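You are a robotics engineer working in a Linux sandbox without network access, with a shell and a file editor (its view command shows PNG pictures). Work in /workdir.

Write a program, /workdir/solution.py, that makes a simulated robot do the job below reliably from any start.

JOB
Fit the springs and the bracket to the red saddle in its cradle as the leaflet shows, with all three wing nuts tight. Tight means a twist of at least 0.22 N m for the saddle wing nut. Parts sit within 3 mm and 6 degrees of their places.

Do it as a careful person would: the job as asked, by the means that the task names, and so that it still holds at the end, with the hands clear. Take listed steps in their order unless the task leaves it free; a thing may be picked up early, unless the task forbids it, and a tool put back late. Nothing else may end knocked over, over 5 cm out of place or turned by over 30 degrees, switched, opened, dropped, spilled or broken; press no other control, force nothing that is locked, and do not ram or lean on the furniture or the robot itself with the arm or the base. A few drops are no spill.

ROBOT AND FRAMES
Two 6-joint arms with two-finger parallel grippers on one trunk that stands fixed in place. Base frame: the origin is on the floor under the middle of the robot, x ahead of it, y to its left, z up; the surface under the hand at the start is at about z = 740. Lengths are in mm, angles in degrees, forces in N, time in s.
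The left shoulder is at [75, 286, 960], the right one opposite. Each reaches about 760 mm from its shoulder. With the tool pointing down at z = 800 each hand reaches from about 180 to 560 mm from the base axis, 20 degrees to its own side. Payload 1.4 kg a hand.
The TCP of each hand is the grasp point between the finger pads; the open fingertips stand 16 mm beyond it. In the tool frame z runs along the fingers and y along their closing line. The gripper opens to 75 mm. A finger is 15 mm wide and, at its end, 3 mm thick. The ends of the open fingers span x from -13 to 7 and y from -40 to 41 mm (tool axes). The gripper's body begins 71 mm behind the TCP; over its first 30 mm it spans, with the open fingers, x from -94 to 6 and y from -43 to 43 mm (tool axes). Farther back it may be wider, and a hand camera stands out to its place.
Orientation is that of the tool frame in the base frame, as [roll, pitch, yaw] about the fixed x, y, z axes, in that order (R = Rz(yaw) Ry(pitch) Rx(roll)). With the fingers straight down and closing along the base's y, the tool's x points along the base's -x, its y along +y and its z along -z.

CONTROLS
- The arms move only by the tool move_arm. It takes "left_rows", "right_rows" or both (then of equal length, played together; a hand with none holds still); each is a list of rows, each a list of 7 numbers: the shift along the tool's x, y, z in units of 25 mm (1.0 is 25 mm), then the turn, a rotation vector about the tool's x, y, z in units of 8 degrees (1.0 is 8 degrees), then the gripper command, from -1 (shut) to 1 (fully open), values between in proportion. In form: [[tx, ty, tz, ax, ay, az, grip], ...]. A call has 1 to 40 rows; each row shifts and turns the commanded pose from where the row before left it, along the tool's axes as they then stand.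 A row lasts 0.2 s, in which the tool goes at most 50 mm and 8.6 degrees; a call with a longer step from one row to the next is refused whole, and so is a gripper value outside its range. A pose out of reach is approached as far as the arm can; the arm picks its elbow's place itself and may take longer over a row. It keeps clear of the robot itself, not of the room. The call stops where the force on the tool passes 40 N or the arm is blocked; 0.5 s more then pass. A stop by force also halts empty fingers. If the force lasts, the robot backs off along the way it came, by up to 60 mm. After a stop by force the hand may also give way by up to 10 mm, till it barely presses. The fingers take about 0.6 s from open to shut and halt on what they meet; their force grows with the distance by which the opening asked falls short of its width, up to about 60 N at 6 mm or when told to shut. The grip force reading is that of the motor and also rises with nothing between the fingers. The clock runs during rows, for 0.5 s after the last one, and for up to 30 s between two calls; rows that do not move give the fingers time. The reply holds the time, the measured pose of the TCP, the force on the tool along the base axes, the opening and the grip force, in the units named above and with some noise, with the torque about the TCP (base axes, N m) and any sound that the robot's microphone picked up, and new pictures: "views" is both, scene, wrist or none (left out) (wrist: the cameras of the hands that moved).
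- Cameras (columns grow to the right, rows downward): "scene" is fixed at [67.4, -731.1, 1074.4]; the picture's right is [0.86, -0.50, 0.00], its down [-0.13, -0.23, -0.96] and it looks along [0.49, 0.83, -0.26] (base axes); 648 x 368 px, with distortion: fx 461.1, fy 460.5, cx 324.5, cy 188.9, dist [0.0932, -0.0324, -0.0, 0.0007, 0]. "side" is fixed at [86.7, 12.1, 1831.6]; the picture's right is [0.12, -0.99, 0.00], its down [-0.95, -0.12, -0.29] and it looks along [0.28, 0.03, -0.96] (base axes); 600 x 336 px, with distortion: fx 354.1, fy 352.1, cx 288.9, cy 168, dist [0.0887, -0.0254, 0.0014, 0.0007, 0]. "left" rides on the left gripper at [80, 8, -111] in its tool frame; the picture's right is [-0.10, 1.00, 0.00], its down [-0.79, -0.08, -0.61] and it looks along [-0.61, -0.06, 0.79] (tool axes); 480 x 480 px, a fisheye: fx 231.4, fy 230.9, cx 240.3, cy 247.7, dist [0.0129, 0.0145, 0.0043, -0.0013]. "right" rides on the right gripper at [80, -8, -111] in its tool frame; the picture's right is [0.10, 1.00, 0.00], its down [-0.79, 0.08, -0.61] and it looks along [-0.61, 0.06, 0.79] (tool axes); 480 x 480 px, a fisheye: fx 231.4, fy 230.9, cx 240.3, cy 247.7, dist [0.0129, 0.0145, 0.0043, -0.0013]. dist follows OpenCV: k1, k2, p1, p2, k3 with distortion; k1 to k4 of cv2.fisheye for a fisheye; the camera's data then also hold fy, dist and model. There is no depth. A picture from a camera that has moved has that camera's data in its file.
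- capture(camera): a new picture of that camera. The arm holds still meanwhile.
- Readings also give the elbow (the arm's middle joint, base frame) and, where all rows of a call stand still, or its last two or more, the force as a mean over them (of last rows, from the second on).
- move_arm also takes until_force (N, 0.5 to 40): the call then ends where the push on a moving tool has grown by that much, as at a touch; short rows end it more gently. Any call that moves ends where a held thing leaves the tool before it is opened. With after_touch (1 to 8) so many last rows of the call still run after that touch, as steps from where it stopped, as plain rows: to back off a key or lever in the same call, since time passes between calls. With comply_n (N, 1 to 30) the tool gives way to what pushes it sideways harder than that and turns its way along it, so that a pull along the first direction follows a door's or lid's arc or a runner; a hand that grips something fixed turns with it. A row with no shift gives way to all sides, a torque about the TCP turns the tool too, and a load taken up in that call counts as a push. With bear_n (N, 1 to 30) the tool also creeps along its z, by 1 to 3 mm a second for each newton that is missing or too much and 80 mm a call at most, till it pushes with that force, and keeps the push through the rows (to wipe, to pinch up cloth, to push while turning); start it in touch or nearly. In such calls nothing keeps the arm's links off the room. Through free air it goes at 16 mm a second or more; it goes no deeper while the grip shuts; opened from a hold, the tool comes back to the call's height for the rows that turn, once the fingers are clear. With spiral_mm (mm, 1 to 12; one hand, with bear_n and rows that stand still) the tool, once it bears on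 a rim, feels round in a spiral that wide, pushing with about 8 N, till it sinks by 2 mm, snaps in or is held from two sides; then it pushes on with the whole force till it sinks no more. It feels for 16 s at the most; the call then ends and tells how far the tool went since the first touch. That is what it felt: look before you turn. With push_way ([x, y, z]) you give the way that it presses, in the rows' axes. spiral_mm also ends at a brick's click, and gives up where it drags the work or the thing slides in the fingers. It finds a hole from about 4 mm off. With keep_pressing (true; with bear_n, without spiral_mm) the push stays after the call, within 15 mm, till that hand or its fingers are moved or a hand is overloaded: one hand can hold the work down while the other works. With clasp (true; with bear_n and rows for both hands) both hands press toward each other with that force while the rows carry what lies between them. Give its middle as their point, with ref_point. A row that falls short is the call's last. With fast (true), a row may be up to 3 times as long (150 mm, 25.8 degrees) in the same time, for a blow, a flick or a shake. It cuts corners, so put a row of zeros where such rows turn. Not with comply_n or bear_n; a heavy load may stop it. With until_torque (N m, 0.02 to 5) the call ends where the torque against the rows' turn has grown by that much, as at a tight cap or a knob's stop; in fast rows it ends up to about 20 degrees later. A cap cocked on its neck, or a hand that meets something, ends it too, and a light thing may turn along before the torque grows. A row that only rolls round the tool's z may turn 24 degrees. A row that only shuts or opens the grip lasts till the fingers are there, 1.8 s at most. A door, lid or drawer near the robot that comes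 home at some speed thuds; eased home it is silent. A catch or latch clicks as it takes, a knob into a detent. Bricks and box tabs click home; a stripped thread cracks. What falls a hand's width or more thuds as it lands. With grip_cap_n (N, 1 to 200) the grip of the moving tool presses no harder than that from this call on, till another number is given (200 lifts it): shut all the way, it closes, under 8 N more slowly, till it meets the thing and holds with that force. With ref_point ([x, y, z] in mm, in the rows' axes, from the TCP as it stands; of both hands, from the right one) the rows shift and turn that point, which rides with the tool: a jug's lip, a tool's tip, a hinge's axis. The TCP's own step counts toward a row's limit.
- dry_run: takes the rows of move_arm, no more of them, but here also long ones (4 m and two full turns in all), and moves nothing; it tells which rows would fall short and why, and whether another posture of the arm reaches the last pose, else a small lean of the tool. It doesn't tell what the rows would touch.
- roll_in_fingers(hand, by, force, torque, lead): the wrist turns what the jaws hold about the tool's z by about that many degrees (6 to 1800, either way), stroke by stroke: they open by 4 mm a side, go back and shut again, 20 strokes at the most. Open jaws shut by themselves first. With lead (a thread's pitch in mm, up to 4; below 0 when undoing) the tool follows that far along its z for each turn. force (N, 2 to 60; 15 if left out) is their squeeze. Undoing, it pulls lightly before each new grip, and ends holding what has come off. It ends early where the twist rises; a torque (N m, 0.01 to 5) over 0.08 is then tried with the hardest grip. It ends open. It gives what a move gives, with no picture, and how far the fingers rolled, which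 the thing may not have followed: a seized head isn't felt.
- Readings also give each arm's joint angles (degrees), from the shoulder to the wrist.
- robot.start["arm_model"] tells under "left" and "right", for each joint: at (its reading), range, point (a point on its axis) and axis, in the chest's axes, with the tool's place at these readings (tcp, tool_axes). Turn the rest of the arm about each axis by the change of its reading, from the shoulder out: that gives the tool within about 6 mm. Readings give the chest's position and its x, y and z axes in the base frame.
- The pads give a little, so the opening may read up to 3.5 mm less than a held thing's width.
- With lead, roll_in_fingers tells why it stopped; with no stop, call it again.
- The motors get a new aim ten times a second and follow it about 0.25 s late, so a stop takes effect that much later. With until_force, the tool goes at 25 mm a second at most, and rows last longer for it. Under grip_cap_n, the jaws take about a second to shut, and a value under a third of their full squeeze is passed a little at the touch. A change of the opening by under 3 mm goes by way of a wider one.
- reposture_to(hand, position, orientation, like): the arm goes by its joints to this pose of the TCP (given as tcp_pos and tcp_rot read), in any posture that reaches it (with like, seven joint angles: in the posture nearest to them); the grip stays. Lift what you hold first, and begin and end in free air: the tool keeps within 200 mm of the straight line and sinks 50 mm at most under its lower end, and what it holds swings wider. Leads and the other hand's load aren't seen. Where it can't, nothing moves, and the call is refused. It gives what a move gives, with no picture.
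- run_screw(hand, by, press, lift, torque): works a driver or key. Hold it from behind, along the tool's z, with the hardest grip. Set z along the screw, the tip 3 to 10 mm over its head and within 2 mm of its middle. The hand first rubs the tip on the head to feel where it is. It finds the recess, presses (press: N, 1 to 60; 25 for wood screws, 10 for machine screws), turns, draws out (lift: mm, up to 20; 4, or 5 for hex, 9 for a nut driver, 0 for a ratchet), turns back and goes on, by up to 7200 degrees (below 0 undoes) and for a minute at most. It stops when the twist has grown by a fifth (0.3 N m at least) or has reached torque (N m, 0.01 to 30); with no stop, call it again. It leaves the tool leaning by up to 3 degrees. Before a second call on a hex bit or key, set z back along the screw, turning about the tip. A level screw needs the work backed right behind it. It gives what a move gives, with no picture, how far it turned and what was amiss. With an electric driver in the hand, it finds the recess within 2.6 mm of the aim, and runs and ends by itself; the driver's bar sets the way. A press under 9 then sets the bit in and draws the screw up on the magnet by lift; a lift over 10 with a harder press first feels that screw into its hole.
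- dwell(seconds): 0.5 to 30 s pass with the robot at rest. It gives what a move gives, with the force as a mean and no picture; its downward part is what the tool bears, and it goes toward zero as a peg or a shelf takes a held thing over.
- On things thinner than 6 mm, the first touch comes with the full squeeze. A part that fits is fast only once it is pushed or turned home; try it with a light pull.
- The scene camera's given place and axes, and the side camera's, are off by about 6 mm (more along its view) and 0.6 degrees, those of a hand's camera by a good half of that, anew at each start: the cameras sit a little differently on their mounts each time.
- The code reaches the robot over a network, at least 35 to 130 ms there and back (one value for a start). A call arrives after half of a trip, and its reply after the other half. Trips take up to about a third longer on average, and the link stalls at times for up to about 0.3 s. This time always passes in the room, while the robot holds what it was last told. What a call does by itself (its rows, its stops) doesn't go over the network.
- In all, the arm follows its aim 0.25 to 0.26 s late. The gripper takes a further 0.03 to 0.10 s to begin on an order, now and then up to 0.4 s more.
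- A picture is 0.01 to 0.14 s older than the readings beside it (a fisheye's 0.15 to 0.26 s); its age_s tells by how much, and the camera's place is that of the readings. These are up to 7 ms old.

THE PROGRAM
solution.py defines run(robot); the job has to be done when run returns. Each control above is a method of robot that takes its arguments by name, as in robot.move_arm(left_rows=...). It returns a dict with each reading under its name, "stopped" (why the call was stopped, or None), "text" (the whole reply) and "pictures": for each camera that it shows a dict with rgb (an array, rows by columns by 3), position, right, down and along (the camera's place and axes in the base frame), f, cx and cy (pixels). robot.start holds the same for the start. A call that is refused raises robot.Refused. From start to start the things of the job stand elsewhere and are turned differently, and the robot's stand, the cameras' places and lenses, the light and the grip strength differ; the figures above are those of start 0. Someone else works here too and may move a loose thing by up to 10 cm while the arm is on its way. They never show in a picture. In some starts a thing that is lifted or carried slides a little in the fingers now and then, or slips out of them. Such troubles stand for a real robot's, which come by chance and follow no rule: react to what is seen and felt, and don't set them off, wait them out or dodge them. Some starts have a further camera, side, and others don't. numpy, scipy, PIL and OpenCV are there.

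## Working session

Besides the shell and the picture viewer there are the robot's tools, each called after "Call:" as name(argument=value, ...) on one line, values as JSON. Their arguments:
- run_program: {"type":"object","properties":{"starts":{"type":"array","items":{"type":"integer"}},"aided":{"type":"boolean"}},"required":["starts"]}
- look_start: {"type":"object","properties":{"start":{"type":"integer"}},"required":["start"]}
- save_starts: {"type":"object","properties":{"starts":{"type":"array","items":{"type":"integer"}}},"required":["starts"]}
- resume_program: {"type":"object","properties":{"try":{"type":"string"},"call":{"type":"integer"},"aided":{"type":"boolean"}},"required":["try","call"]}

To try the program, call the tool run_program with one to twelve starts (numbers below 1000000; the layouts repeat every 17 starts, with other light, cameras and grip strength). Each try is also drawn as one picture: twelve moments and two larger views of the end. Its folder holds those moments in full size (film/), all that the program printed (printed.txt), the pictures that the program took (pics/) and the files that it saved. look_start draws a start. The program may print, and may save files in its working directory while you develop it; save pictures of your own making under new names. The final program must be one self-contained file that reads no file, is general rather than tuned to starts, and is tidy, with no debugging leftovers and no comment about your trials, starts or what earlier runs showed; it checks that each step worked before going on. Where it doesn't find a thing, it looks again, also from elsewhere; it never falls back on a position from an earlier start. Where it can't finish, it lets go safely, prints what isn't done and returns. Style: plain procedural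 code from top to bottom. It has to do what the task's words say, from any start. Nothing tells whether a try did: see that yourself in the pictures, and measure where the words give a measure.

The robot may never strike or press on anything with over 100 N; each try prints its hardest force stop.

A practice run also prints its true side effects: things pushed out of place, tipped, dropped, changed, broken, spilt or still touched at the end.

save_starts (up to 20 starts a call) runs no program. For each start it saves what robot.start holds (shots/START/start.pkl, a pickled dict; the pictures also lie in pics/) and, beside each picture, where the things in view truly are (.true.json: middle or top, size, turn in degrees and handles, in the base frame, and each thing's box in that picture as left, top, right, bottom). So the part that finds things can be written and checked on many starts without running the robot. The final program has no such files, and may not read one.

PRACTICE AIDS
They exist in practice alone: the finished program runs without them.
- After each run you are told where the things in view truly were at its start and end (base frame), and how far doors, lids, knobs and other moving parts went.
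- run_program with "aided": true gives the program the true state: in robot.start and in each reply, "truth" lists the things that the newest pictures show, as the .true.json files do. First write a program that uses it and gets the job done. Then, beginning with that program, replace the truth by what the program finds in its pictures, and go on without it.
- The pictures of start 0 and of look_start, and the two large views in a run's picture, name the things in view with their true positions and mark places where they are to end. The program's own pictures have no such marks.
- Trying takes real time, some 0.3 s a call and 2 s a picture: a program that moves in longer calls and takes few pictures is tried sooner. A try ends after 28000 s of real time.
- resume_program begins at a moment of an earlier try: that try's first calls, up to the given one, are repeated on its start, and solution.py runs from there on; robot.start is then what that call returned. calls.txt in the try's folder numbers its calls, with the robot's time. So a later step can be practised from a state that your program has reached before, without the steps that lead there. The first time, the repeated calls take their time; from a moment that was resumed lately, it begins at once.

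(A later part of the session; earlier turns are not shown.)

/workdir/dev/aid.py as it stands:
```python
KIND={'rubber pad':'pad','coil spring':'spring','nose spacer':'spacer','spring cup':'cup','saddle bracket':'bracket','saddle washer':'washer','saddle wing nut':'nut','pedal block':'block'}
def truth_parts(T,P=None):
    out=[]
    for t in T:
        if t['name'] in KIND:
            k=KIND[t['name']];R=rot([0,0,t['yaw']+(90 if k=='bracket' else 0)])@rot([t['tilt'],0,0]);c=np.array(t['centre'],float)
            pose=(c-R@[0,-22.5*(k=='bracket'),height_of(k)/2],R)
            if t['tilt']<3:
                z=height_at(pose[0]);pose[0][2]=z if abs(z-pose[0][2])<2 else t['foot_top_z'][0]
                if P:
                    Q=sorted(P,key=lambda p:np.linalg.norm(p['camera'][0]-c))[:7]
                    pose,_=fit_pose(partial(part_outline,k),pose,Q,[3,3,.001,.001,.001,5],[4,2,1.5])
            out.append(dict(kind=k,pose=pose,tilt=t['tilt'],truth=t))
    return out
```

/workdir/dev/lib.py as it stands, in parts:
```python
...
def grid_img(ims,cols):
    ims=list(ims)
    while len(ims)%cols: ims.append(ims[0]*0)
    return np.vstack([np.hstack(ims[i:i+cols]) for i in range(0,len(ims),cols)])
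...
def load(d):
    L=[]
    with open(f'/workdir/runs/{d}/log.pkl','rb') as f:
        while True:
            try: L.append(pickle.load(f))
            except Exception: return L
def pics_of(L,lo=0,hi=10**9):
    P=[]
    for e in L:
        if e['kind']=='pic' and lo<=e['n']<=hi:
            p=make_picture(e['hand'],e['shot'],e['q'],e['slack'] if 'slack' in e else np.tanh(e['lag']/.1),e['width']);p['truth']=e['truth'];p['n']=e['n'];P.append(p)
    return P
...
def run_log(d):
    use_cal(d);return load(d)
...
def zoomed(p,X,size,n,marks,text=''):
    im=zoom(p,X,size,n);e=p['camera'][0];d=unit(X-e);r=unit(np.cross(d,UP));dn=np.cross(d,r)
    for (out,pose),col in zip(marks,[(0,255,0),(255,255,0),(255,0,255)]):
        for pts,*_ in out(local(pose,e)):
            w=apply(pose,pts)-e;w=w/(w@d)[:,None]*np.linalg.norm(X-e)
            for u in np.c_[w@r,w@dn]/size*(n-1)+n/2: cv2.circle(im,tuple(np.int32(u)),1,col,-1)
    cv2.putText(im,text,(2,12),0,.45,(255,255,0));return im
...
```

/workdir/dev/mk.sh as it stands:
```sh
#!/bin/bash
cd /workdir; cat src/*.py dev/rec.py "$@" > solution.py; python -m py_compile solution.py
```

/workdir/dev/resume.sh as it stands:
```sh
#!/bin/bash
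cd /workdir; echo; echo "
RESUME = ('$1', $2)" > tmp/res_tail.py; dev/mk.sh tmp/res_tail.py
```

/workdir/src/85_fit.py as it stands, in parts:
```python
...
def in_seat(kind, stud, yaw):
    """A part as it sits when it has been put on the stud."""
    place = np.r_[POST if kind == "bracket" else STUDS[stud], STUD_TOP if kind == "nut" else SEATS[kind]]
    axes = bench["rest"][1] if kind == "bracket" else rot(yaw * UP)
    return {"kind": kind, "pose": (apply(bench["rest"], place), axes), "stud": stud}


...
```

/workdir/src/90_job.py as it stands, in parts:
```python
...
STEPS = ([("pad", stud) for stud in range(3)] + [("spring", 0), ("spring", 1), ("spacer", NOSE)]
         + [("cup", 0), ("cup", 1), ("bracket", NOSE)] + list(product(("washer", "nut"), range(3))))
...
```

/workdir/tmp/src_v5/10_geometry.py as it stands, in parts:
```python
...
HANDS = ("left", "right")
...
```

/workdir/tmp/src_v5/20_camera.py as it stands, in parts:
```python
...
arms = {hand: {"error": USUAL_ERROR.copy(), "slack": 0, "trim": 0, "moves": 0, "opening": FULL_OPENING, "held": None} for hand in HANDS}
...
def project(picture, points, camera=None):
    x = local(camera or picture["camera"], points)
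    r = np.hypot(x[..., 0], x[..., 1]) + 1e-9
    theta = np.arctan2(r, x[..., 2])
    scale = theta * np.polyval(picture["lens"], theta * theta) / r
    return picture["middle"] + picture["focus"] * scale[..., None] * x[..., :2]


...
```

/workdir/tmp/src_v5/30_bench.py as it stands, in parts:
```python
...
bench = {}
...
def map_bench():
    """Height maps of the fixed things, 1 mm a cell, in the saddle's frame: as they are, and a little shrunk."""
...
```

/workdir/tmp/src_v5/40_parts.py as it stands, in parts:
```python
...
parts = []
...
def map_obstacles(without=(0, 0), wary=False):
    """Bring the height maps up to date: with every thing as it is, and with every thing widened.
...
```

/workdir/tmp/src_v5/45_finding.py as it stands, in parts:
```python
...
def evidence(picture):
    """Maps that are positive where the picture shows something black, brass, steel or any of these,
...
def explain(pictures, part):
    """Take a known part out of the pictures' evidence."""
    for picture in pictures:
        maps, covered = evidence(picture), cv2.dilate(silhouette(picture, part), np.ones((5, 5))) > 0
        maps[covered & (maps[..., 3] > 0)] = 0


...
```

```bash
cd /workdir; export OMP_NUM_THREADS=1 OPENBLAS_NUM_THREADS=1; cat dev/mk_states.py; cat > dev/t_wrench.py <<'E'
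import sys;sys.path.insert(0,'dev')
from lib import *
S=pickle.load(open('tmp/states.pkl','rb'));seen=set()
for d,s in S.items():
    bench.update(s['bench']);map_bench()
    for h in HANDS: arms[h]['error']=s['error'][h]
    parts[:]=[in_seat(k,st,0) for k,st in STEPS];map_obstacles()
    print(d,int(d[9:])%17,[(w[0][0],w[1],round(w[3]-w[2])) if w else None for w in map(wrenching,range(3))],flush=True)
E
timeout 500 python dev/t_wrench.py
```

```text
import sys;sys.path.insert(0,'dev')
from lib import *
S={}
for d in sorted(os.listdir('runs')):
    if d[:3]>='013' and d[:3]!='016' and os.path.isdir('runs/'+d):
        L=run_log(d);s=[e for e in L if e['kind']=='state'];del L
        if s: S[d]=dict(parts=s[0]['parts'],bench=s[0]['bench'],error={h:arms[h]['error'] for h in HANDS})
pickle.dump(S,open('tmp/states.pkl','wb'))
013_start204 0 [('l', 15, 180), ('l', 15, 180), ('l', 15, 180)]
013_start206 2 [('l', 25, 115), ('l', 15, 180), ('r', 20, 115)]
013_start208 4 [('l', 15, 180), ('l', 15, 180), ('l', 15, 180)]
013_start209 5 [('l', 15, 180), ('l', 15, 180), ('l', 15, 180)]
013_start210 6 [('l', 15, 180), ('l', 15, 180), ('l', 15, 180)]
013_start213 9 [('l', 15, 180), ('l', 15, 180), ('l', 15, 180)]
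013_start217 13 [('l', 25, 115), ('l', 15, 180), ('r', 35, 115)]
013_start218 14 [('l', 15, 180), ('l', 15, 180), ('l', 10, 180)]
013_start219 15 [('l', 15, 180), ('l', 15, 180), ('l', 15, 180)]
013_start220 16 [('l', 15, 180), ('l', 15, 180), ('l', 15, 180)]
014_start222 1 [('l', 25, 115), ('l', 15, 180), ('r', 40, 115)]
014_start223 2 [('l', 25, 90), ('l', 15, 180), ('r', 20, 115)]
014_start224 3 [('l', 15, 180), ('l', 15, 180), ('l', 15, 180)]
014_start226 5 [('l', 15, 180), ('l', 15, 180), ('l', 15, 180)]
014_start227 6 [('l', 15, 180), ('l', 15, 180), ('l', 15, 180)]
014_start228 7 [('l', 15, 180), ('l', 10, 180), ('l', 15, 180)]
014_start229 8 [('l', 15, 180), ('l', 15, 180), ('l', 15, 180)]
014_start230 9 [('l', 15, 180), ('l', 15, 180), ('l', 15, 180)]
014_start232 11 [('l', 15, 180), ('l', 15, 180), ('l', 15, 180)]
014_start233 12 [('l', 25, 115), ('l', 15, 180), ('r', 25, 115)]
014_start236 15 [('l', 15, 180), ('l', 15, 180), ('l', 15, 180)]
015_start238 0 [('l', 15, 180), ('l', 15, 180), ('l', 15, 180)]
015_start239 1 [('l', 25, 115), ('l', 15, 180), ('r', 40, 115)]
015_start240 2 [('l', 30, 115), ('l', 15, 180), ('r', 20, 115)]
015_start241 3 [('l', 15, 180), ('l', 15, 180), ('l', 15, 180)]
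015_start242 4 [('l', 15, 180), ('l', 15, 180), ('l', 15, 180)]
015_start244 6 [('l', 15, 180), ('l', 15, 180), ('l', 15, 180)]
015_start246 8 [('l', 15, 180), ('l', 15, 180), ('l', 15, 180)]
015_start247 9 [('l', 15, 180), ('l', 15, 180), ('l', 15, 180)]
015_start248 10 [('l', 15, 180), ('l', 15, 180), ('l', 15, 180)]
015_start250 12 [('l', 25, 115), ('l', 15, 180), ('r', 25, 115)]
015_start253 15 [('l', 15, 180), ('l', 15, 180), ('l', 15, 180)]
015_start254 16 [('l', 15, 180), ('l', 15, 180), ('l', 15, 180)]
```

```bash
cd /workdir; cat > dev/cps.py <<'E'
import sys;sys.path.insert(0,'dev')
from lib import *
for d in sys.argv[1:]:
    print(d,[(e['n'],'%s%d'%e['todo'][0] if e['todo'] else '') for e in run_log(d) if e['kind']=='state'])
E
python dev/cps.py 017_start267 017_start256 017_start262 017_start265; grep -n "" runs/017_start262/log.txt | sed -n '18,140p' | cut -c1-200
```

```text
017_start267 [(64, 'pad0'), (153, 'pad1'), (184, 'pad2'), (262, 'spring0'), (300, 'spring1'), (351, 'spacer2'), (382, 'cup0'), (427, 'cup1'), (468, 'bracket2'), (497, 'washer0'), (542, 'washer1'), (592, 'washer2'), (622, 'nut0'), (854, 'nut1'), (990, 'nut2')]
017_start256 [(67, 'pad0'), (96, 'pad1'), (123, 'pad2'), (192, 'spring0'), (222, 'spring1'), (267, 'spacer2'), (332, 'cup0'), (381, 'cup1'), (425, 'bracket2'), (498, 'washer0'), (542, 'washer1'), (590, 'washer2'), (623, 'nut0'), (897, 'nut1'), (1110, 'nut2')]
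017_start262 [(63, 'pad0'), (92, 'pad1'), (215, 'pad2')]
017_start265 [(59, 'pad0'), (99, 'pad1'), (145, 'pad2'), (208, 'spring0'), (255, 'spring1'), (302, 'spacer2'), (332, 'cup0'), (364, 'cup1'), (391, 'bracket2'), (419, 'washer0'), (447, 'washer1'), (474, 'washer2')]
18:[70 176]   down [ 0.2   0.15 -0.03] [-0.8 -0.1  4.5] trim [-0.14  0.14 -0.04 -0.02 -0.33 -0.06]
19:[72 179]   shut 28.60 32 [ 0.25  0.45 -0.04] [-0.5  1.4  1.7]
20:[73 180]   lifted [-1.53  1.01 23.74] [ 0.2 -0.7 -1.4] 28.60
21:[74 180]   spot pad [-0.02  0.13  0.06] [-0.  0.  0.] sup 0.68 TRUE [-1, 0, 0] z772 t1/1
22:[74 180] PUT ON pad 0 4.56 [-5.61 38.62 85.97 57.77  0.13 87.68]
23:[78 193]   spot pad [-0.01 -0.03  0.  ] [ 0. -0. -0.] sup 0.70 TRUE [-1, 0, 0] z831 t24/24
24:[78 193]   saddle [-0.07 -0.24 -0.83] -0.23 sup 0.78
25:[81 197]   landed [ 6.11 -0.55 -1.05] [-0.8 -0.5  2.7] trim [-0.03  0.24 -0.18  0.05 -0.14  0.13]
26:[82 205]   level [ -2.94  -0.48 -12.68] [ 2.9 -1.7  0.1]
27:[83 206]   sunk [  0.44   0.64 -14.51] [2.5 0.5 0.1]
28:[84 210]   lowered [0.73 0.47 0.66] [ 0.5 -0.6  3.6] 28.60
29:[92 225]   saddle [0.21 0.45 0.78] 0.07 sup 0.54
30:[92 225]   saddle [ 0.96 -0.16 -0.13] 0.13 sup 0.57
31:[92 225]   saddle [0.24 1.17 0.32] 0.11 sup 0.57
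32:[92 225]   seat pad [-0.01 -0.31 -0.15] tilt 3.08 sup 0.57 TRUE [-1, -1, -1] z758 t0/0
33:[92 225] FITTED pad 0 1.49 TRUE [-1, -1, -1] z758 t0/0
34:[92 225] PLAN pad 1 [ 550.86 -188.04  746.5 ] tilt 0.00 right grip 9.94 lean -7.50 w 32 False 10.99
35:[95 239]   spot pad [-0.31  0.17  0.11] [-0. -0.  0.] sup 0.60 TRUE [-1, 0, -1] z740 t0/0
36:[99 245]   down [ 0.03 -0.46 -0.04] [1.  0.9 8. ] trim [ 0.04  0.45 -0.3   0.23  0.    0.01]
37:[101 247]   shut 30.00 32 [ 1.03 -0.36  0.86] [-1.6 -0.9  0.6]
38:[102 249]   lifted [-2.81 -1.01 22.9 ] [ 1.   0.8 -0.4] 30.00
39:[103 249]   spot pad [ 0.49 -1.18 -0.44] [-0. -0.  0.] sup 0.58 TRUE [-2, 1, -1] z760 t1/1
40:[103 249] SET DOWN pad [416.18 -11.96 767.11] [31.39 55.64 73.44 51.22 -8.52 76.63]
41:[106 261]   set [415.35 -11.46 748.75] 0.39 [ 0.  -1.   2.6]
42:[109 265] PLAN pad 1 [415.35 -11.46 755.5 ] tilt 0.00 left grip 10.06 lean 0.00 w 32 True 15.23
43:[112 278]   spot pad [0.78 0.89 0.1 ] [-0.  0. -0.] sup 0.74 TRUE [-1, 0, -1] z749 t0/0
44:[117 285]   down [ 0.11  0.52 -0.29] [-1.9  2.4  3.4] trim [-0.08  0.43 -0.25  0.16 -0.11  0.08]
45:[119 287]   shut 30.80 32 [-0.34  0.84  0.05] [-1.1  0.5  1.9]
46:[120 289]   lifted [-1.61  1.3  24.72] [ 0.   0.7 -0.7] 30.80
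47:[121 289]   spot pad [-0.11 -0.14 -0.12] [-0.  0.  0.] sup 0.65 TRUE [0, 0, 0] z773 t1/1
48:[121 289] PUT ON pad 1 5.18 [ -7.79  16.09 120.62  45.61   0.05  85.67]
49:[123 300] STOPPED stopped in row 1 (left hand): the held thing left the tool; the commanded pose is now the measured one
50:[124 300] LOST
51:[127 303] LOOK [359.12 300.12 855.14]
52:[136 333]   found pad [344.67 279.61 763.62] tilt 177.79 sup 0.34 area 518.15
53:[136 333] PLAN pad 1 [ 642.93 -152.75  746.5 ] tilt 0.00 right grip 8.97 lean 40.00 w 32 False 4.18
54:[140 349]   spot pad [ 0.05 -0.8   0.05] [ 0. -0. -0.] sup 0.51 TRUE [-1, 2, -1] z740 t0/0
55:[144 354]   down [ 0.5  -0.27  0.9 ] [-1.4 -0.3  7.6] trim [ 0.1   0.31 -0.15 -0.05  0.07 -0.01]
56:[146 356]   shut 29.70 32 [ 0.46 -0.25  1.5 ] [-1.2  0.2  1.7]
57:[147 358]   lifted [-2.03 -0.41 21.62] [ 0.1  0.2 -1.1] 29.70
58:[148 358]   spot pad [0.24 0.28 0.45] [ 0.  0. -0.] sup 0.36 TRUE [-2, 1, -2] z758 t1/1
59:[148 358] SET DOWN pad [417.26 -17.02 765.97] [ 29.84  45.44  94.99  25.76 -39.81 -70.33]
60:[151 370]   set [415.85 -10.91 748.78] 0.19 [-1.2 -1.9  1.9]
61:[154 374] PLAN pad 1 [415.85 -10.91 755.5 ] tilt 0.00 left grip 10.07 lean 0.00 w 32 True 15.31
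62:[157 390]   spot pad [0.38 0.72 0.15] [-0.  0. -0.] sup 0.76 TRUE [-1, -1, -1] z749 t0/0
63:[161 395]   down [-0.07 -0.32 -0.34] [0.8 0.  4.5] trim [-0.01  0.33 -0.17  0.02 -0.07  0.06]
64:[163 397]   shut 28.90 32 [ 0.03 -0.39  0.09] [-1.6  1.2  1.8]
65:[164 399]   lifted [-1.65  0.41 23.25] [ 0.3 -0.1 -0.3] 28.90
66:[165 399]   spot pad [-0.51 -0.87 -0.41] [-0.  0.  0.] sup 0.72 TRUE [0, 0, 1] z772 t1/1
67:[165 399] PUT ON pad 1 5.24 [  8.84  17.2  119.    46.4   -0.4  -82.65]
68:[169 406]   spot pad [-0.38  0.36  0.03] [-0.  0. -0.] sup 0.56 TRUE [-1, -1, 1] z829 t24/24
69:[169 406]   saddle [-0.41 -2.03 -0.19] -0.01 sup 0.73
70:[172 411]   landed [ 5.91 -0.41 -1.59] [-0.1  0.8  3.7] trim [ 0.09 -0.01 -0.08  0.11  0.03 -0.08]
71:[173 419]   level [ -1.28   1.45 -11.22] [-0.2  0.5 -0.4]
72:[174 420]   sunk [ -0.1   -0.45 -13.6 ] [ 0.  -0.3  0.7]
73:[175 423]   lowered [ 0.1  -0.88 11.01] [-1.7  0.  10.8] 28.60
74:[176 428]   rubbed [ 0.14  0.41 11.77] [-0.2  0.   2.5] 28.60
75:[177 429]   lowered [ 0.08 -0.63 10.  ] [-0.9  0.9  8.3] 28.60
76:[178 434]   rubbed [ 0.13 -0.03  9.71] [-0.3 -0.2  2.4] 28.60
77:[179 435]   lowered [ 0.33 -1.17  8.02] [-2.4  1.8  9.7] 28.60
78:[180 440]   rubbed [0.24 0.4  8.59] [-1.6 -0.2  4.4] 28.60
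79:[188 454]   saddle [ 0.07 -1.25 -0.33] 0.56 sup 0.65
80:[188 454]   saddle [-0.13  0.04 -0.35] 0.61 sup 0.73
81:[188 454]   saddle [ 0.22 -0.24  0.11] 0.67 sup 0.55
82:[188 454]   seat pad [-0.51  0.78 -0.3 ] tilt 0.41 sup 0.18 TRUE [-1, 0, 8] z764 t5/0
83:[188 454] NOT FITTED pad 1 0.65 TRUE [-1, 0, 8] z764 t5/0
84:[193 465]   down [0.74 0.57 0.4 ] [-0.6  0.   1. ] trim [-0.05  0.09 -0.2   0.06 -0.1  -0.17]
85:[195 467]   RETRY
86:[199 475]   spot pad [ 0.15 -0.97 -0.14] [-0.  0. -0.] sup 0.49 TRUE [-1, 1, 0] z830 t26/24
87:[199 475]   saddle [-0.45 -1.   -0.74] 0.43 sup 0.73
88:[202 479]   landed [ 5.61 -0.62 -1.4 ] [-1.   0.9  3.9] trim [ 0.16  0.1  -0.08 -0.02  0.27 -0.01]
89:[203 487]   level [  0.12   0.44 -10.08] [ 0.5  1.3 -0.3]
90:[204 488]   sunk [ -0.11   0.84 -14.47] [-0.6  0.6  0.6]
91:[205 492]   lowered [1.37 0.6  6.97] [-1.8  1.3  6.7] 28.60
92:[206 496]   rubbed [0.76 0.85 7.14] [-1.2  0.9  2.5] 28.60
93:[207 497]   lowered [0.88 0.88 0.65] [0.5 0.8 5.9] 28.60
94:[215 513]   saddle [ 0.08 -1.42 -0.15] 0.32 sup 0.64
95:[215 513]   saddle [-0.07 -0.03 -0.17] 0.30 sup 0.75
96:[215 513]   saddle [0.16 0.02 0.02] 0.39 sup 0.54
97:[215 513]   seat pad [-0.46 -0.53 -0.07] tilt 1.30 sup 0.39 TRUE [-2, 0, 0] z758 t0/0
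98:[215 513] FITTED pad 1 1.41 TRUE [-2, 0, 0] z758 t0/0
99:[215 513] PLAN pad 2 [344.67 279.61 763.62] tilt 177.79 left grip 5.97 lean 7.50 w 32 False -23.20
100:[215 513] LOOK [344.67 279.61 763.62]
101:[224 541] SEARCH pad
102:[268 638]   found spring [635.31 -62.42 753.95] tilt 90.00 sup 0.55 area 795.47
103:[268 638]   found pad [351.2  286.59 764.5 ] tilt 180.00 sup 0.28 area 160.28
104:[268 638] PLAN pad 2 [351.2  286.59 764.5 ] tilt 180.00 left grip 10.82 lean 2.50 w 32 False -18.36
105:[268 638] LOOK [351.2  286.59 764.5 ]
106:[277 679] SEARCH pad
107:[322 779]   found washer [343.66 -21.7  750.  ] tilt 0.00 sup 0.53 area 249.20
108:[322 779] SEARCH pad
109:[363 891]   found cup [278.62 123.08 745.  ] tilt 0.00 sup 0.46 area 325.97
110:[363 891]   found spacer [682.92 -22.82 761.5 ] tilt 0.00 sup 0.63 area 402.00
111:[363 891]   found washer [343.87 -22.01 750.  ] tilt 0.00 sup 0.60 area 260.99
112:[363 891]   found washer [ 363.49 -115.78  750.  ] tilt 0.00 sup 0.64 area 255.30
113:[363 891]   found nut [526.63 -43.62 760.5 ] tilt 0.00 sup 0.58 area 146.90
114:[363 891]   found spacer [571.36 457.97 760.34] tilt 35.89 sup 0.50 area 200.31
115:[365 913] LEFT 13
116:[365 913] END real 1207 s, pics 114, cpu 132 s, mem 305 MB
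```

```bash
cd /workdir; dev/resume.sh 017_start267 990; cat dev/pics.py; cat dev/t_look.py; grep -n "" runs/017_start265/log.txt | sed -n '/washer 1 1\./,$p' | cut -c1-200
```

```text
# python dev/pics.py cols scale RUN n n n RUN n ...
import sys;sys.path.insert(0,'dev')
from lib import *
ims=[]
for a in sys.argv[3:]:
    if 'start' in a: L={e['n']:e['shot']['rgb'] for e in load(a) if e['kind']=='pic'};run=a;continue
    n=min(L,key=lambda k:abs(k-int(a)));im=cv2.resize(np.ascontiguousarray(L[n][...,::-1]),None,fx=float(sys.argv[2]),fy=float(sys.argv[2]),interpolation=cv2.INTER_AREA)
    cv2.putText(im,f'{run[9:]} {n}',(2,14),0,.5,(255,255,0));ims.append(im)
cv2.imwrite('tmp/a.png',grid_img(ims,int(sys.argv[1])))
# replay the close looks of runs against the truth: python dev/t_look.py RUNS|0|1 [-v]
import sys,re;sys.path.insert(0,'dev')
from lib import *
exec(open('dev/aid.py').read())
V='-v' in sys.argv
A=[a for a in sys.argv[1:] if a[0]!='-']
R14=[r for r in sorted(os.listdir('runs')) if r[:3]=='014']
tot=np.zeros(4,int)
for d in ((R14+R13)[int(A[0])::2] if A[0] in '01' else A[:1]):
    L=run_log(d)
    looks=[(int(m[1]),np.array(m[2].split(),float)) for m in re.finditer(r'\[(\d+) \d+\] LOOK \[(.*?)\]',open(f'runs/{d}/log.txt').read())]
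    seen=[]
    for n,place in looks:
        if len(A)>1 and str(n) not in A[1:]: continue
        if sum(np.linalg.norm(place-s)<10 for s in seen)>1: continue
        seen.append(place)
        st=[e for e in L if e['kind']=='state' and e['n']<=n][-1]
        parts[:]=[dict(p) for p in st['parts']];bench.update(st['bench']);bench['saddle']=bench['rest']
        P=pics_of(L,n+1,n+14)[:4]
        if len(P)<2: continue
        T={}
        for p in P:
            for t in p['truth']:
                if t['name'] in KIND and not any(k[0]==t['name'] and np.abs(np.array(k[1])-t['centre']).max()<4 for k in T): T[t['name'],tuple(t['centre'])]=t
        T=list(T.values());place=np.r_[place[:2],BOARD_TOP+8]
        parts[:]=[p for p in parts if 'stud' in p or p['kind']=='bracket' or (np.linalg.norm((middle(p)-place)[:2])>10 and any(np.linalg.norm(t['centre']-middle(p))<8 for t in T))]
        old=list(parts);DBG.clear();note_parts(P,place);F=[p for p in parts if not any(p is o for o in old)]
        sh=lambda g:'%s%s d%d t%.0f g%.0f s%.2f'%(g['kind'],middle(g).round().astype(int).tolist(),np.linalg.norm((middle(g)-place)[:2]),tilt_of(g),g.get('area',0),g['support'])
        out=[];used=set()
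        for g in F:
            i=min(range(len(T)),key=lambda i:np.linalg.norm(T[i]['centre']-middle(g)));t=T[i];e=np.linalg.norm(t['centre']-middle(g))
            tl=tilt_of(g);tt=min(t['tilt'],180-t['tilt']) if g['kind'] in TWO_WAY else t['tilt']
            ok=KIND[t['name']]==g['kind'] and e<7 and abs(tl-tt)<10
            if e<15: used.add(i)
            tot[0 if ok else 1 if e<15 else 2]+=1
            if V or not ok: out.append('  '+sh(g)+(' TRUE %s %s %d'%(KIND[t['name']],t['centre'],t['tilt']) if e<25 else ' FALSE'))
        for i,t in enumerate(T):
            if i not in used and np.linalg.norm((t['centre']-place)[:2])<70 and 'bracket' not in t['name'] and not any(np.linalg.norm(t['centre']-middle(p))<15 for p in parts):
                out.append('  MISSED %s %s t%d d%d'%(t['name'],t['centre'],t['tilt'],np.linalg.norm((t['centre']-place)[:2])));tot[3]+=1
        if V: out+=['     %s: %s'%(p.round(),sh(k)) for p,k in DBG if 'area' in k and np.linalg.norm((p-place)[:2])<50]
        if out: print(d[4:],n,place[:2].round(),'\n'.join(out),flush=True)
print('ok, wrong, false, missed',tot)
257:[474 1114] FITTED washer 1 1.57 TRUE [1, 0, 1] z813 t0/0
258:[474 1114] PLAN washer 2 [ 294.15 -130.23  753.88] tilt 22.91 right grip -4.66 lean -7.50 w 22 False -4.83
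259:[474 1114] LOOK [ 294.15 -130.23  753.88]
260:[485 1147]   found washer [ 295.25 -129.48  753.61] tilt 25.68 sup 0.54 area 199.63
261:[485 1147] PLAN washer 2 [ 295.25 -129.48  753.61] tilt 25.68 right grip -5.14 lean 0.00 w 22 False -5.52
262:[487 1154]   spot washer [0.05 0.29 0.13] [-0. -0. -0.] sup 0.75 TRUE [-3, 1, 0] z748 t24/26
263:[491 1160]   down [ 0.27  0.15 -0.79] [-1.3 -0.7  6.9] trim [-0.08  0.06 -0.1   0.04  0.04 -0.1 ]
264:[493 1162]   shut 1.40 22 [ 0.33 -9.04  1.24] [ 1.6 -0.7  4.7]
265:[496 1166] LOOK [ 295.3  -129.19  753.74]
266:[506 1191] SEARCH washer
267:[544 1277]   found nut [305.16 340.57 765.25] tilt 118.30 sup 0.23 area 154.33
268:[544 1277] SEARCH washer
269:[586 1377]   found nut [ 394.65 -222.76  751.5 ] tilt 0.00 sup 0.70 area 108.28
270:[586 1377] SEARCH washer
271:[624 1473] LEFT 4
272:[624 1473] END real 1920 s, pics 164, cpu 154 s, mem 308 MB
```

Call:
resume_program(try="017_start267", call=990, aided=true)

```text
start 267: the program ran to its end; ended at 2507 s after 277 calls; force stops 0; side effects: none; picture: runs/018_start267/film.png
truly, at the start (base frame, mm): rubber pad middle [789.0, -252.0, 746.0], turned 135.0 degrees; saddle washer middle [459.0, -221.0, 750.0], turned -86.0 degrees; rubber pad middle [637.0, -261.0, 755.0], turned 137.0 degrees; saddle washer middle [514.0, -317.0, 750.0], turned -61.0 degrees; rubber pad middle [392.0, -430.0, 746.0], turned -55.0 degrees; saddle washer middle [411.0, -317.0, 750.0], turned -60.0 degrees; coil spring middle [782.0, -323.0, 760.0], turned -144.0 degrees; spring cup middle [374.0, -138.0, 745.0], turned 28.0 degrees; coil spring middle [562.0, -260.0, 769.0], turned 100.0 degrees; spring cup middle [622.0, -320.0, 754.0], turned 70.0 degrees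; nose spacer middle [413.0, -231.0, 771.0], turned 77.0 degrees; saddle bracket middle [461.0, 347.0, 777.0], turned -117.0 degrees; saddle wing nut middle [465.0, -434.0, 751.0], turned -46.0 degrees; saddle wing nut middle [382.0, -26.0, 751.0], turned -104.0 degrees; saddle wing nut middle [580.0, -406.0, 751.0], turned -167.0 degrees; pedal block middle [495.0, -485.0, 776.0], turned -80.0 degrees
truly, at the end (base frame, mm): rubber pad middle [513.0, -81.0, 764.0], turned 55.0 degrees; saddle washer middle [574.0, 101.0, 813.0], turned 178.0 degrees; rubber pad middle [574.0, 101.0, 764.0], turned 168.0 degrees; saddle washer middle [513.0, -81.0, 814.0], turned -62.0 degrees; rubber pad middle [459.0, 103.0, 764.0], turned 5.0 degrees; saddle washer middle [458.0, 104.0, 813.0], turned 89.0 degrees; coil spring middle [459.0, 103.0, 786.0], turned -136.0 degrees; spring cup middle [574.0, 101.0, 804.0], turned 120.0 degrees; coil spring middle [574.0, 101.0, 786.0], turned 57.0 degrees; spring cup middle [458.0, 103.0, 804.0], turned 168.0 degrees; nose spacer middle [512.0, -81.0, 787.0], turned 18.0 degrees; saddle bracket middle [514.0, 10.0, 846.0], turned -91.0 degrees; saddle wing nut middle [513.0, -81.0, 826.0], turned -107.0 degrees; saddle wing nut middle [574.0, 102.0, 826.0], turned 155.0 degrees; saddle wing nut middle [458.0, 104.0, 826.0], turned 37.0 degrees; tail reflector middle [392.0, 510.0, 761.0], turned -90.0 degrees
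```

```bash
cd /workdir; grep -v "^.*   twist" runs/018_start267/log.txt | cut -c1-170 | sed -n '/TIGHTEN/,$p'; grep "   twist" runs/018_start267/log.txt | awk '{printf "%s:", $4; n=split($0,a,"]"); split(a[2],b,"["); m=split(b[2],c," "); printf "%s ", c[m]} END {print ""}'; rm -f tmp/a.png; python - <<'E'
import sys;sys.path.insert(0,'dev')
from lib import *
ims=[]
for d,lo,hi,X in (('017_start265',497,507,[286,-148,759]),('017_start262',216,225,[345,280,773])):
    L=run_log(d);P=pics_of(L,lo,hi)[:4]
    print([(t['name'],t['centre'],t['tilt']) for t in P[0]['truth'] if np.linalg.norm(np.array(t['centre'])-X)<30])
    ims+=[zoomed(p,np.array(X,float),90,300,[]) for p in P]
cv2.imwrite('tmp/a.png',grid_img(ims,4))
E
```

```text
[1017 2117] TIGHTEN 2 ('right', 20, np.float64(-29.33128109352229), np.float64(85.66871890647771))
[1022 2124]   wings 32 tracked 29.80 true [31.0] TRUE [-1, 0, -1] z821 t0/0
[1025 2129]   stroke 0 w 15.90 15.90 askew -0.02 by 61.14 short 0.22 turns 0.36 [-0.54 -0.34 -0.28] [-2.8 -3.4  0.5] 0.07
[1029 2138]   stroke 1 w 40.00 40.00 askew -0.06 by 89.97 short 0.29 turns 0.61 [ 0.88  0.34 -0.17] [-1.4 -1.2 -0.4] 0.03
[1033 2146]   stroke 2 w 15.90 15.90 askew -0.17 by 90.19 short 0.21 turns 0.86 [ 0.51 -0.79 -0.32] [-1.6 -2.2 -0.2] 0.06
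[1037 2156]   stroke 3 w 40.00 40.00 askew -0.26 by 90.39 short -0.09 turns 1.12 [ 0.44 -0.33  0.01] [-2.7 -2.3  0.4] 0.04
[1041 2164]   stroke 4 w 15.90 15.90 askew -0.07 by 89.72 short -0.00 turns 1.37 [1.43 0.43 0.12] [-3.5 -2.7  0.2] 0.03
[1045 2173]   stroke 5 w 40.10 40.10 askew 0.06 by 90.15 short -0.28 turns 1.62 [ 0.4  -0.46 -0.23] [-2.  -1.1  1.2] -0.03
[1049 2181]   stroke 6 w 15.90 15.90 askew -0.05 by 89.79 short 0.03 turns 1.86 [0.86 0.18 1.04] [-1.  -1.5 -0.3] 0.03
[1053 2190]   stroke 7 w 40.00 40.00 askew 0.12 by 90.02 short -0.15 turns 2.11 [ 1.07  0.05 -0.1 ] [-1.6 -1.8  0.6] 0.05
[1057 2198]   stroke 8 w 15.90 15.90 askew -0.16 by 90.17 short -0.04 turns 2.37 [1.04 0.17 1.13] [-1.3 -2.4  1.3] 0.05
[1061 2207]   stroke 9 w 40.00 40.00 askew -0.21 by 90.51 short -0.50 turns 2.62 [1.08 0.65 0.1 ] [-3.8 -3.8 -0.6] 0.05
[1065 2216]   stroke 10 w 15.90 15.90 askew -0.07 by 89.19 short 0.18 turns 2.86 [-0.1  -0.38 -0.32] [-0.9 -1.8 -0.3] 0.06
[1069 2224]   stroke 11 w 40.10 40.10 askew -0.24 by 90.31 short 0.03 turns 3.12 [-0.24 -0.59 -1.25] [-1.6 -1.5  1.5] 0.09
[1073 2232]   stroke 12 w 15.90 15.90 askew -0.25 by 89.53 short 0.52 turns 3.36 [-0.75 -1.31 -1.01] [-1.7 -1.3 -0.2] 0.04
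[1077 2242]   stroke 13 w 40.10 40.10 askew -0.10 by 90.28 short 0.08 turns 3.61 [ 0.05 -0.92  1.18] [-0.6 -0.5  0.4] 0.04
[1081 2250]   stroke 14 w 15.90 15.90 askew -0.16 by 90.37 short -0.23 turns 3.87 [0.73 0.14 0.02] [-4.3 -3.2 -0.3] 0.06
[1085 2258]   stroke 15 w 40.00 40.00 askew -0.02 by 89.40 short 0.22 turns 4.11 [0.08 0.32 1.25] [-1.  -1.7  0.2] 0.05
[1089 2267]   stroke 16 w 15.90 15.90 askew 0.08 by 90.07 short 0.05 turns 4.36 [ 0.34 -0.32  0.03] [-2.4 -1.   0.1] 0.05
[1093 2275]   stroke 17 w 40.00 40.00 askew -0.13 by 90.05 short 0.21 turns 4.61 [ 0.09  0.15 -0.19] [-3.2 -2.6  0.1] 0.04
[1097 2284]   stroke 18 w 15.90 15.90 askew -0.22 by 90.37 short -0.08 turns 4.87 [ 0.01 -0.17  0.02] [-4.4 -2.3  0.6] 0.08
[1101 2297]   stroke 19 w 40.10 40.10 askew -0.09 by 89.42 short 0.38 turns 5.11 [-0.01 -0.59  1.07] [-3.1 -1.3  1. ] 0.04
[1105 2312]   stroke 20 w 15.90 15.90 askew -0.15 by 89.71 short 0.73 turns 5.36 [0.36 0.46 0.  ] [-4.  -3.9  0. ] 0.18
[1109 2321] STOPPED stopped in row 5 (right hand): the torque grew by the amount asked; the commanded pose is now the measured one
[1110 2322]   stroke 21 w 40.00 40.00 askew -0.13 by 12.09 short 78.61 turns 5.40 [ 0.65 -0.31 -0.27] [-0.2 -0.5  0.1] -0.04
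[1118 2329]   wings 132 tracked 132.18 true [130.0] TRUE [0, 0, 0] z815 t0/0
[1121 2333] STOPPED stopped in row 3 (right hand): the torque grew by the amount asked; the commanded pose is now the measured one
[1122 2334]   stroke 22 w 40.10 40.10 askew 0.42 by 4.92 short 65.99 turns 5.43 [-1.05  0.08  0.13] [0.7 0.4 0.8] 0.02
[1153 2365] TIGHT TRUE [-1, 0, 0] z814 t0/0
[1153 2365] FITTED nut 2 1.00 TRUE [-1, 0, 0] z814 t0/0
[1153 2365] RECHECK
[1153 2365] TIGHTEN 2 ('right', 20, np.float64(-29.374132645523154), np.float64(85.62586735447684))
[1158 2374]   wings 88 tracked 88.83 true [88.0] TRUE [-3, -1, -1] z814 t0/0
[1192 2410] TIGHT TRUE [-3, -1, 0] z814 t0/0
[1192 2410] TIGHTEN 1 ('left', 15, np.float64(-116.17382631513814), np.float64(63.82617368486186))
[1198 2424]   wings 44 tracked 23.81 true [45.0] TRUE [-1, -1, 0] z814 t0/0
[1226 2453] TIGHT TRUE [-1, -1, 0] z814 t0/0
[1226 2453] TIGHTEN 0 ('left', 25, np.float64(-80.91883318949647), np.float64(34.08116681050353))
[1232 2465]   wings 164 tracked 136.18 true [163.0] TRUE [-1, -2, 0] z814 t0/0
[1263 2499] TIGHT TRUE [-1, -1, 0] z814 t0/0
[1267 2507] LEFT 0
[1267 2507] END real 4307 s, pics 12, cpu 10 s, mem 156 MB
1.50:0.12 3.00:0.11 4.50:0.14 6.00:0.13 7.50:0.11 1.50:0.11 3.00:0.22 4.50:0.18 6.00:0.18 7.50:0.15 9.00:0.21 10.50:0.19 12.00:0.25 13.50:0.21 15.00:0.23 16.50:0.26 18.00:0.27 19.50:0.26 21.00:0.24 22.50:0.28 24.00:0.25 25.50:0.37 27.00:0.33 28.50:0.31 30.00:0.35 31.50:0.35 33.00:0.3 34.50:0.34 36.00:0.37 37.50:0.37 39.00:0.4 40.50:0.44 1.50:0.13 3.00:0.24 4.50:0.28 6.00:0.2 7.50:0.16 9.00:0.22 10.50:0.17 12.00:0.19 13.50:0.18 15.00:0.13 16.50:0.13 18.00:0.16 19.50:0.18 21.00:0.09 22.50:0.11 24.00:0.02 25.50:0.12 27.00:0.11 28.50:0.14 30.00:0.17 31.50:0.29 33.00:0.32 34.50:0.35 36.00:0.39 37.50:0.4 39.00:0.38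 40.50:0.41 42.00:0.37 1.50:0.15 3.00:0.24 4.50:0.25 6.00:0.25 7.50:0.22 9.00:0.2 10.50:0.18 12.00:0.14 13.50:0.16 15.00:0.13 16.50:0.09 18.00:0.07 19.50:0.1 21.00:0.06 22.50:0.15 24.00:0.22 25.50:0.31 27.00:0.4 28.50:0.41 30.00:0.45 31.50:0.46 33.00:0.48 1.50:0.22 3.00:0.31 4.50:0.31 6.00:0.28 7.50:0.26 9.00:0.25 10.50:0.24 12.00:0.21 13.50:0.17 15.00:0.2 16.50:0.15 18.00:0.11 19.50:0.07 21.00:0.07 22.50:0.08 24.00:0.11 25.50:0.22 27.00:0.22 28.50:0.31 30.00:0.37 31.50:0.38 33.00:0.44 34.50:0.41 36.00:0.46 37.50:0.45 
[('saddle washer', [286.0, -148.0, 759.0], 90)]
[('rubber pad', [356.0, 300.0, 764.0], 0), ('rubber pad', [345.0, 280.0, 773.0], 90)]
```

View /workdir/tmp/a.png

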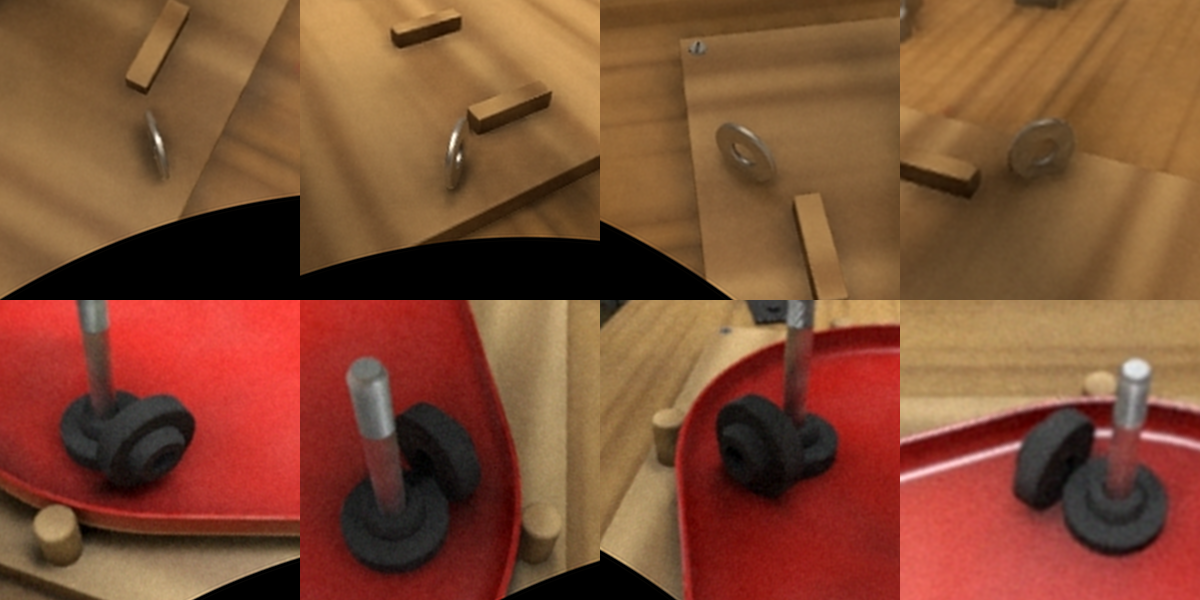

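```bash
cd /workdir; export OMP_NUM_THREADS=1 OPENBLAS_NUM_THREADS=1; cat dev/aid.py; grep -n "DBG" dev/lib.py; time python dev/t_look.py 017_start262 215 -v; time python dev/t_look.py 017_start265 496 -v; python - <<'E'
import sys;sys.path.insert(0,'dev')
from lib import *
ims=[]
for d,lo,hi,X,k in (('017_start265',497,507,[286,-148,759],2),('017_start262',216,225,[345,280,773],0)):
    L=run_log(d);P=pics_of(L,lo,hi)[:4]
    st=[e for e in L if e['kind']=='state' and e['n']<=lo][-1];parts[:]=[dict(p) for p in st['parts']];bench.update(st['bench']);bench['saddle']=bench['rest']
    for part in parts:
        if 'stud' in part: explain(P,part)
    for c in (3,k):
        for p in P:
            e=evidence(p)[...,c];q=dict(p);im=np.uint8(np.clip(128+1.27*e,0,255))[...,None].repeat(3,2)
            u=project(p,np.array(X,float)[None])[0].astype(int);ims.append(cv2.resize(im[u[1]-50:u[1]+50,u[0]-50:u[0]+50],(250,250),interpolation=cv2.INTER_NEAREST))
cv2.imwrite('tmp/a.png',grid_img(ims,4))
E
```

```text
KIND={'rubber pad':'pad','coil spring':'spring','nose spacer':'spacer','spring cup':'cup','saddle bracket':'bracket','saddle washer':'washer','saddle wing nut':'nut','pedal block':'block'}
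def truth_parts(T,P=None):
    out=[]
    for t in T:
        if t['name'] in KIND:
            k=KIND[t['name']];R=rot([0,0,t['yaw']+(90 if k=='bracket' else 0)])@rot([t['tilt'],0,0]);c=np.array(t['centre'],float)
            pose=(c-R@[0,-22.5*(k=='bracket'),height_of(k)/2],R)
            if t['tilt']<3:
                z=height_at(pose[0]);pose[0][2]=z if abs(z-pose[0][2])<2 else t['foot_top_z'][0]
                if P:
                    Q=sorted(P,key=lambda p:np.linalg.norm(p['camera'][0]-c))[:7]
                    pose,_=fit_pose(partial(part_outline,k),pose,Q,[3,3,.001,.001,.001,5],[4,2,1.5])
            out.append(dict(kind=k,pose=pose,tilt=t['tilt'],truth=t))
    return out
87:DBG=[]
90:    r=_refine(*a);DBG.append((DBG_PLACE[0],r));return r
91:DBG_PLACE=[None]
93:    DBG_PLACE[0]=place;return _identify(place,*a)
start262 215 [345. 280.]   MISSED rubber pad [345.0, 280.0, 773.0] t90 d0
     [345. 281. 770.]: pad[346, 280, 768] d1 t142 g202 s0.14
     [345. 281. 770.]: pad[348, 285, 765] d6 t180 g194 s0.14
     [345. 281. 770.]: pad[343, 282, 765] d3 t0 g98 s0.13
     [345. 281. 770.]: pad[351, 285, 765] d8 t180 g194 s0.17
ok, wrong, false, missed [0 0 0 1]
start265 496 [ 295. -129.]   MISSED saddle washer [286.0, -148.0, 759.0] t90 d20
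ok, wrong, false, missed [0 0 0 1]
real	0m2.038s
user	0m1.747s
sys	0m0.279s

real	0m2.017s
user	0m1.675s
sys	0m0.300s
Traceback (most recent call last):
  File "<stdin>", line 12, in <module>
cv2.error: OpenCV(4.12.0) /io/opencv/modules/imgproc/src/resize.cpp:4208: error: (-215:Assertion failed) !ssize.empty() in function 'resize'
```

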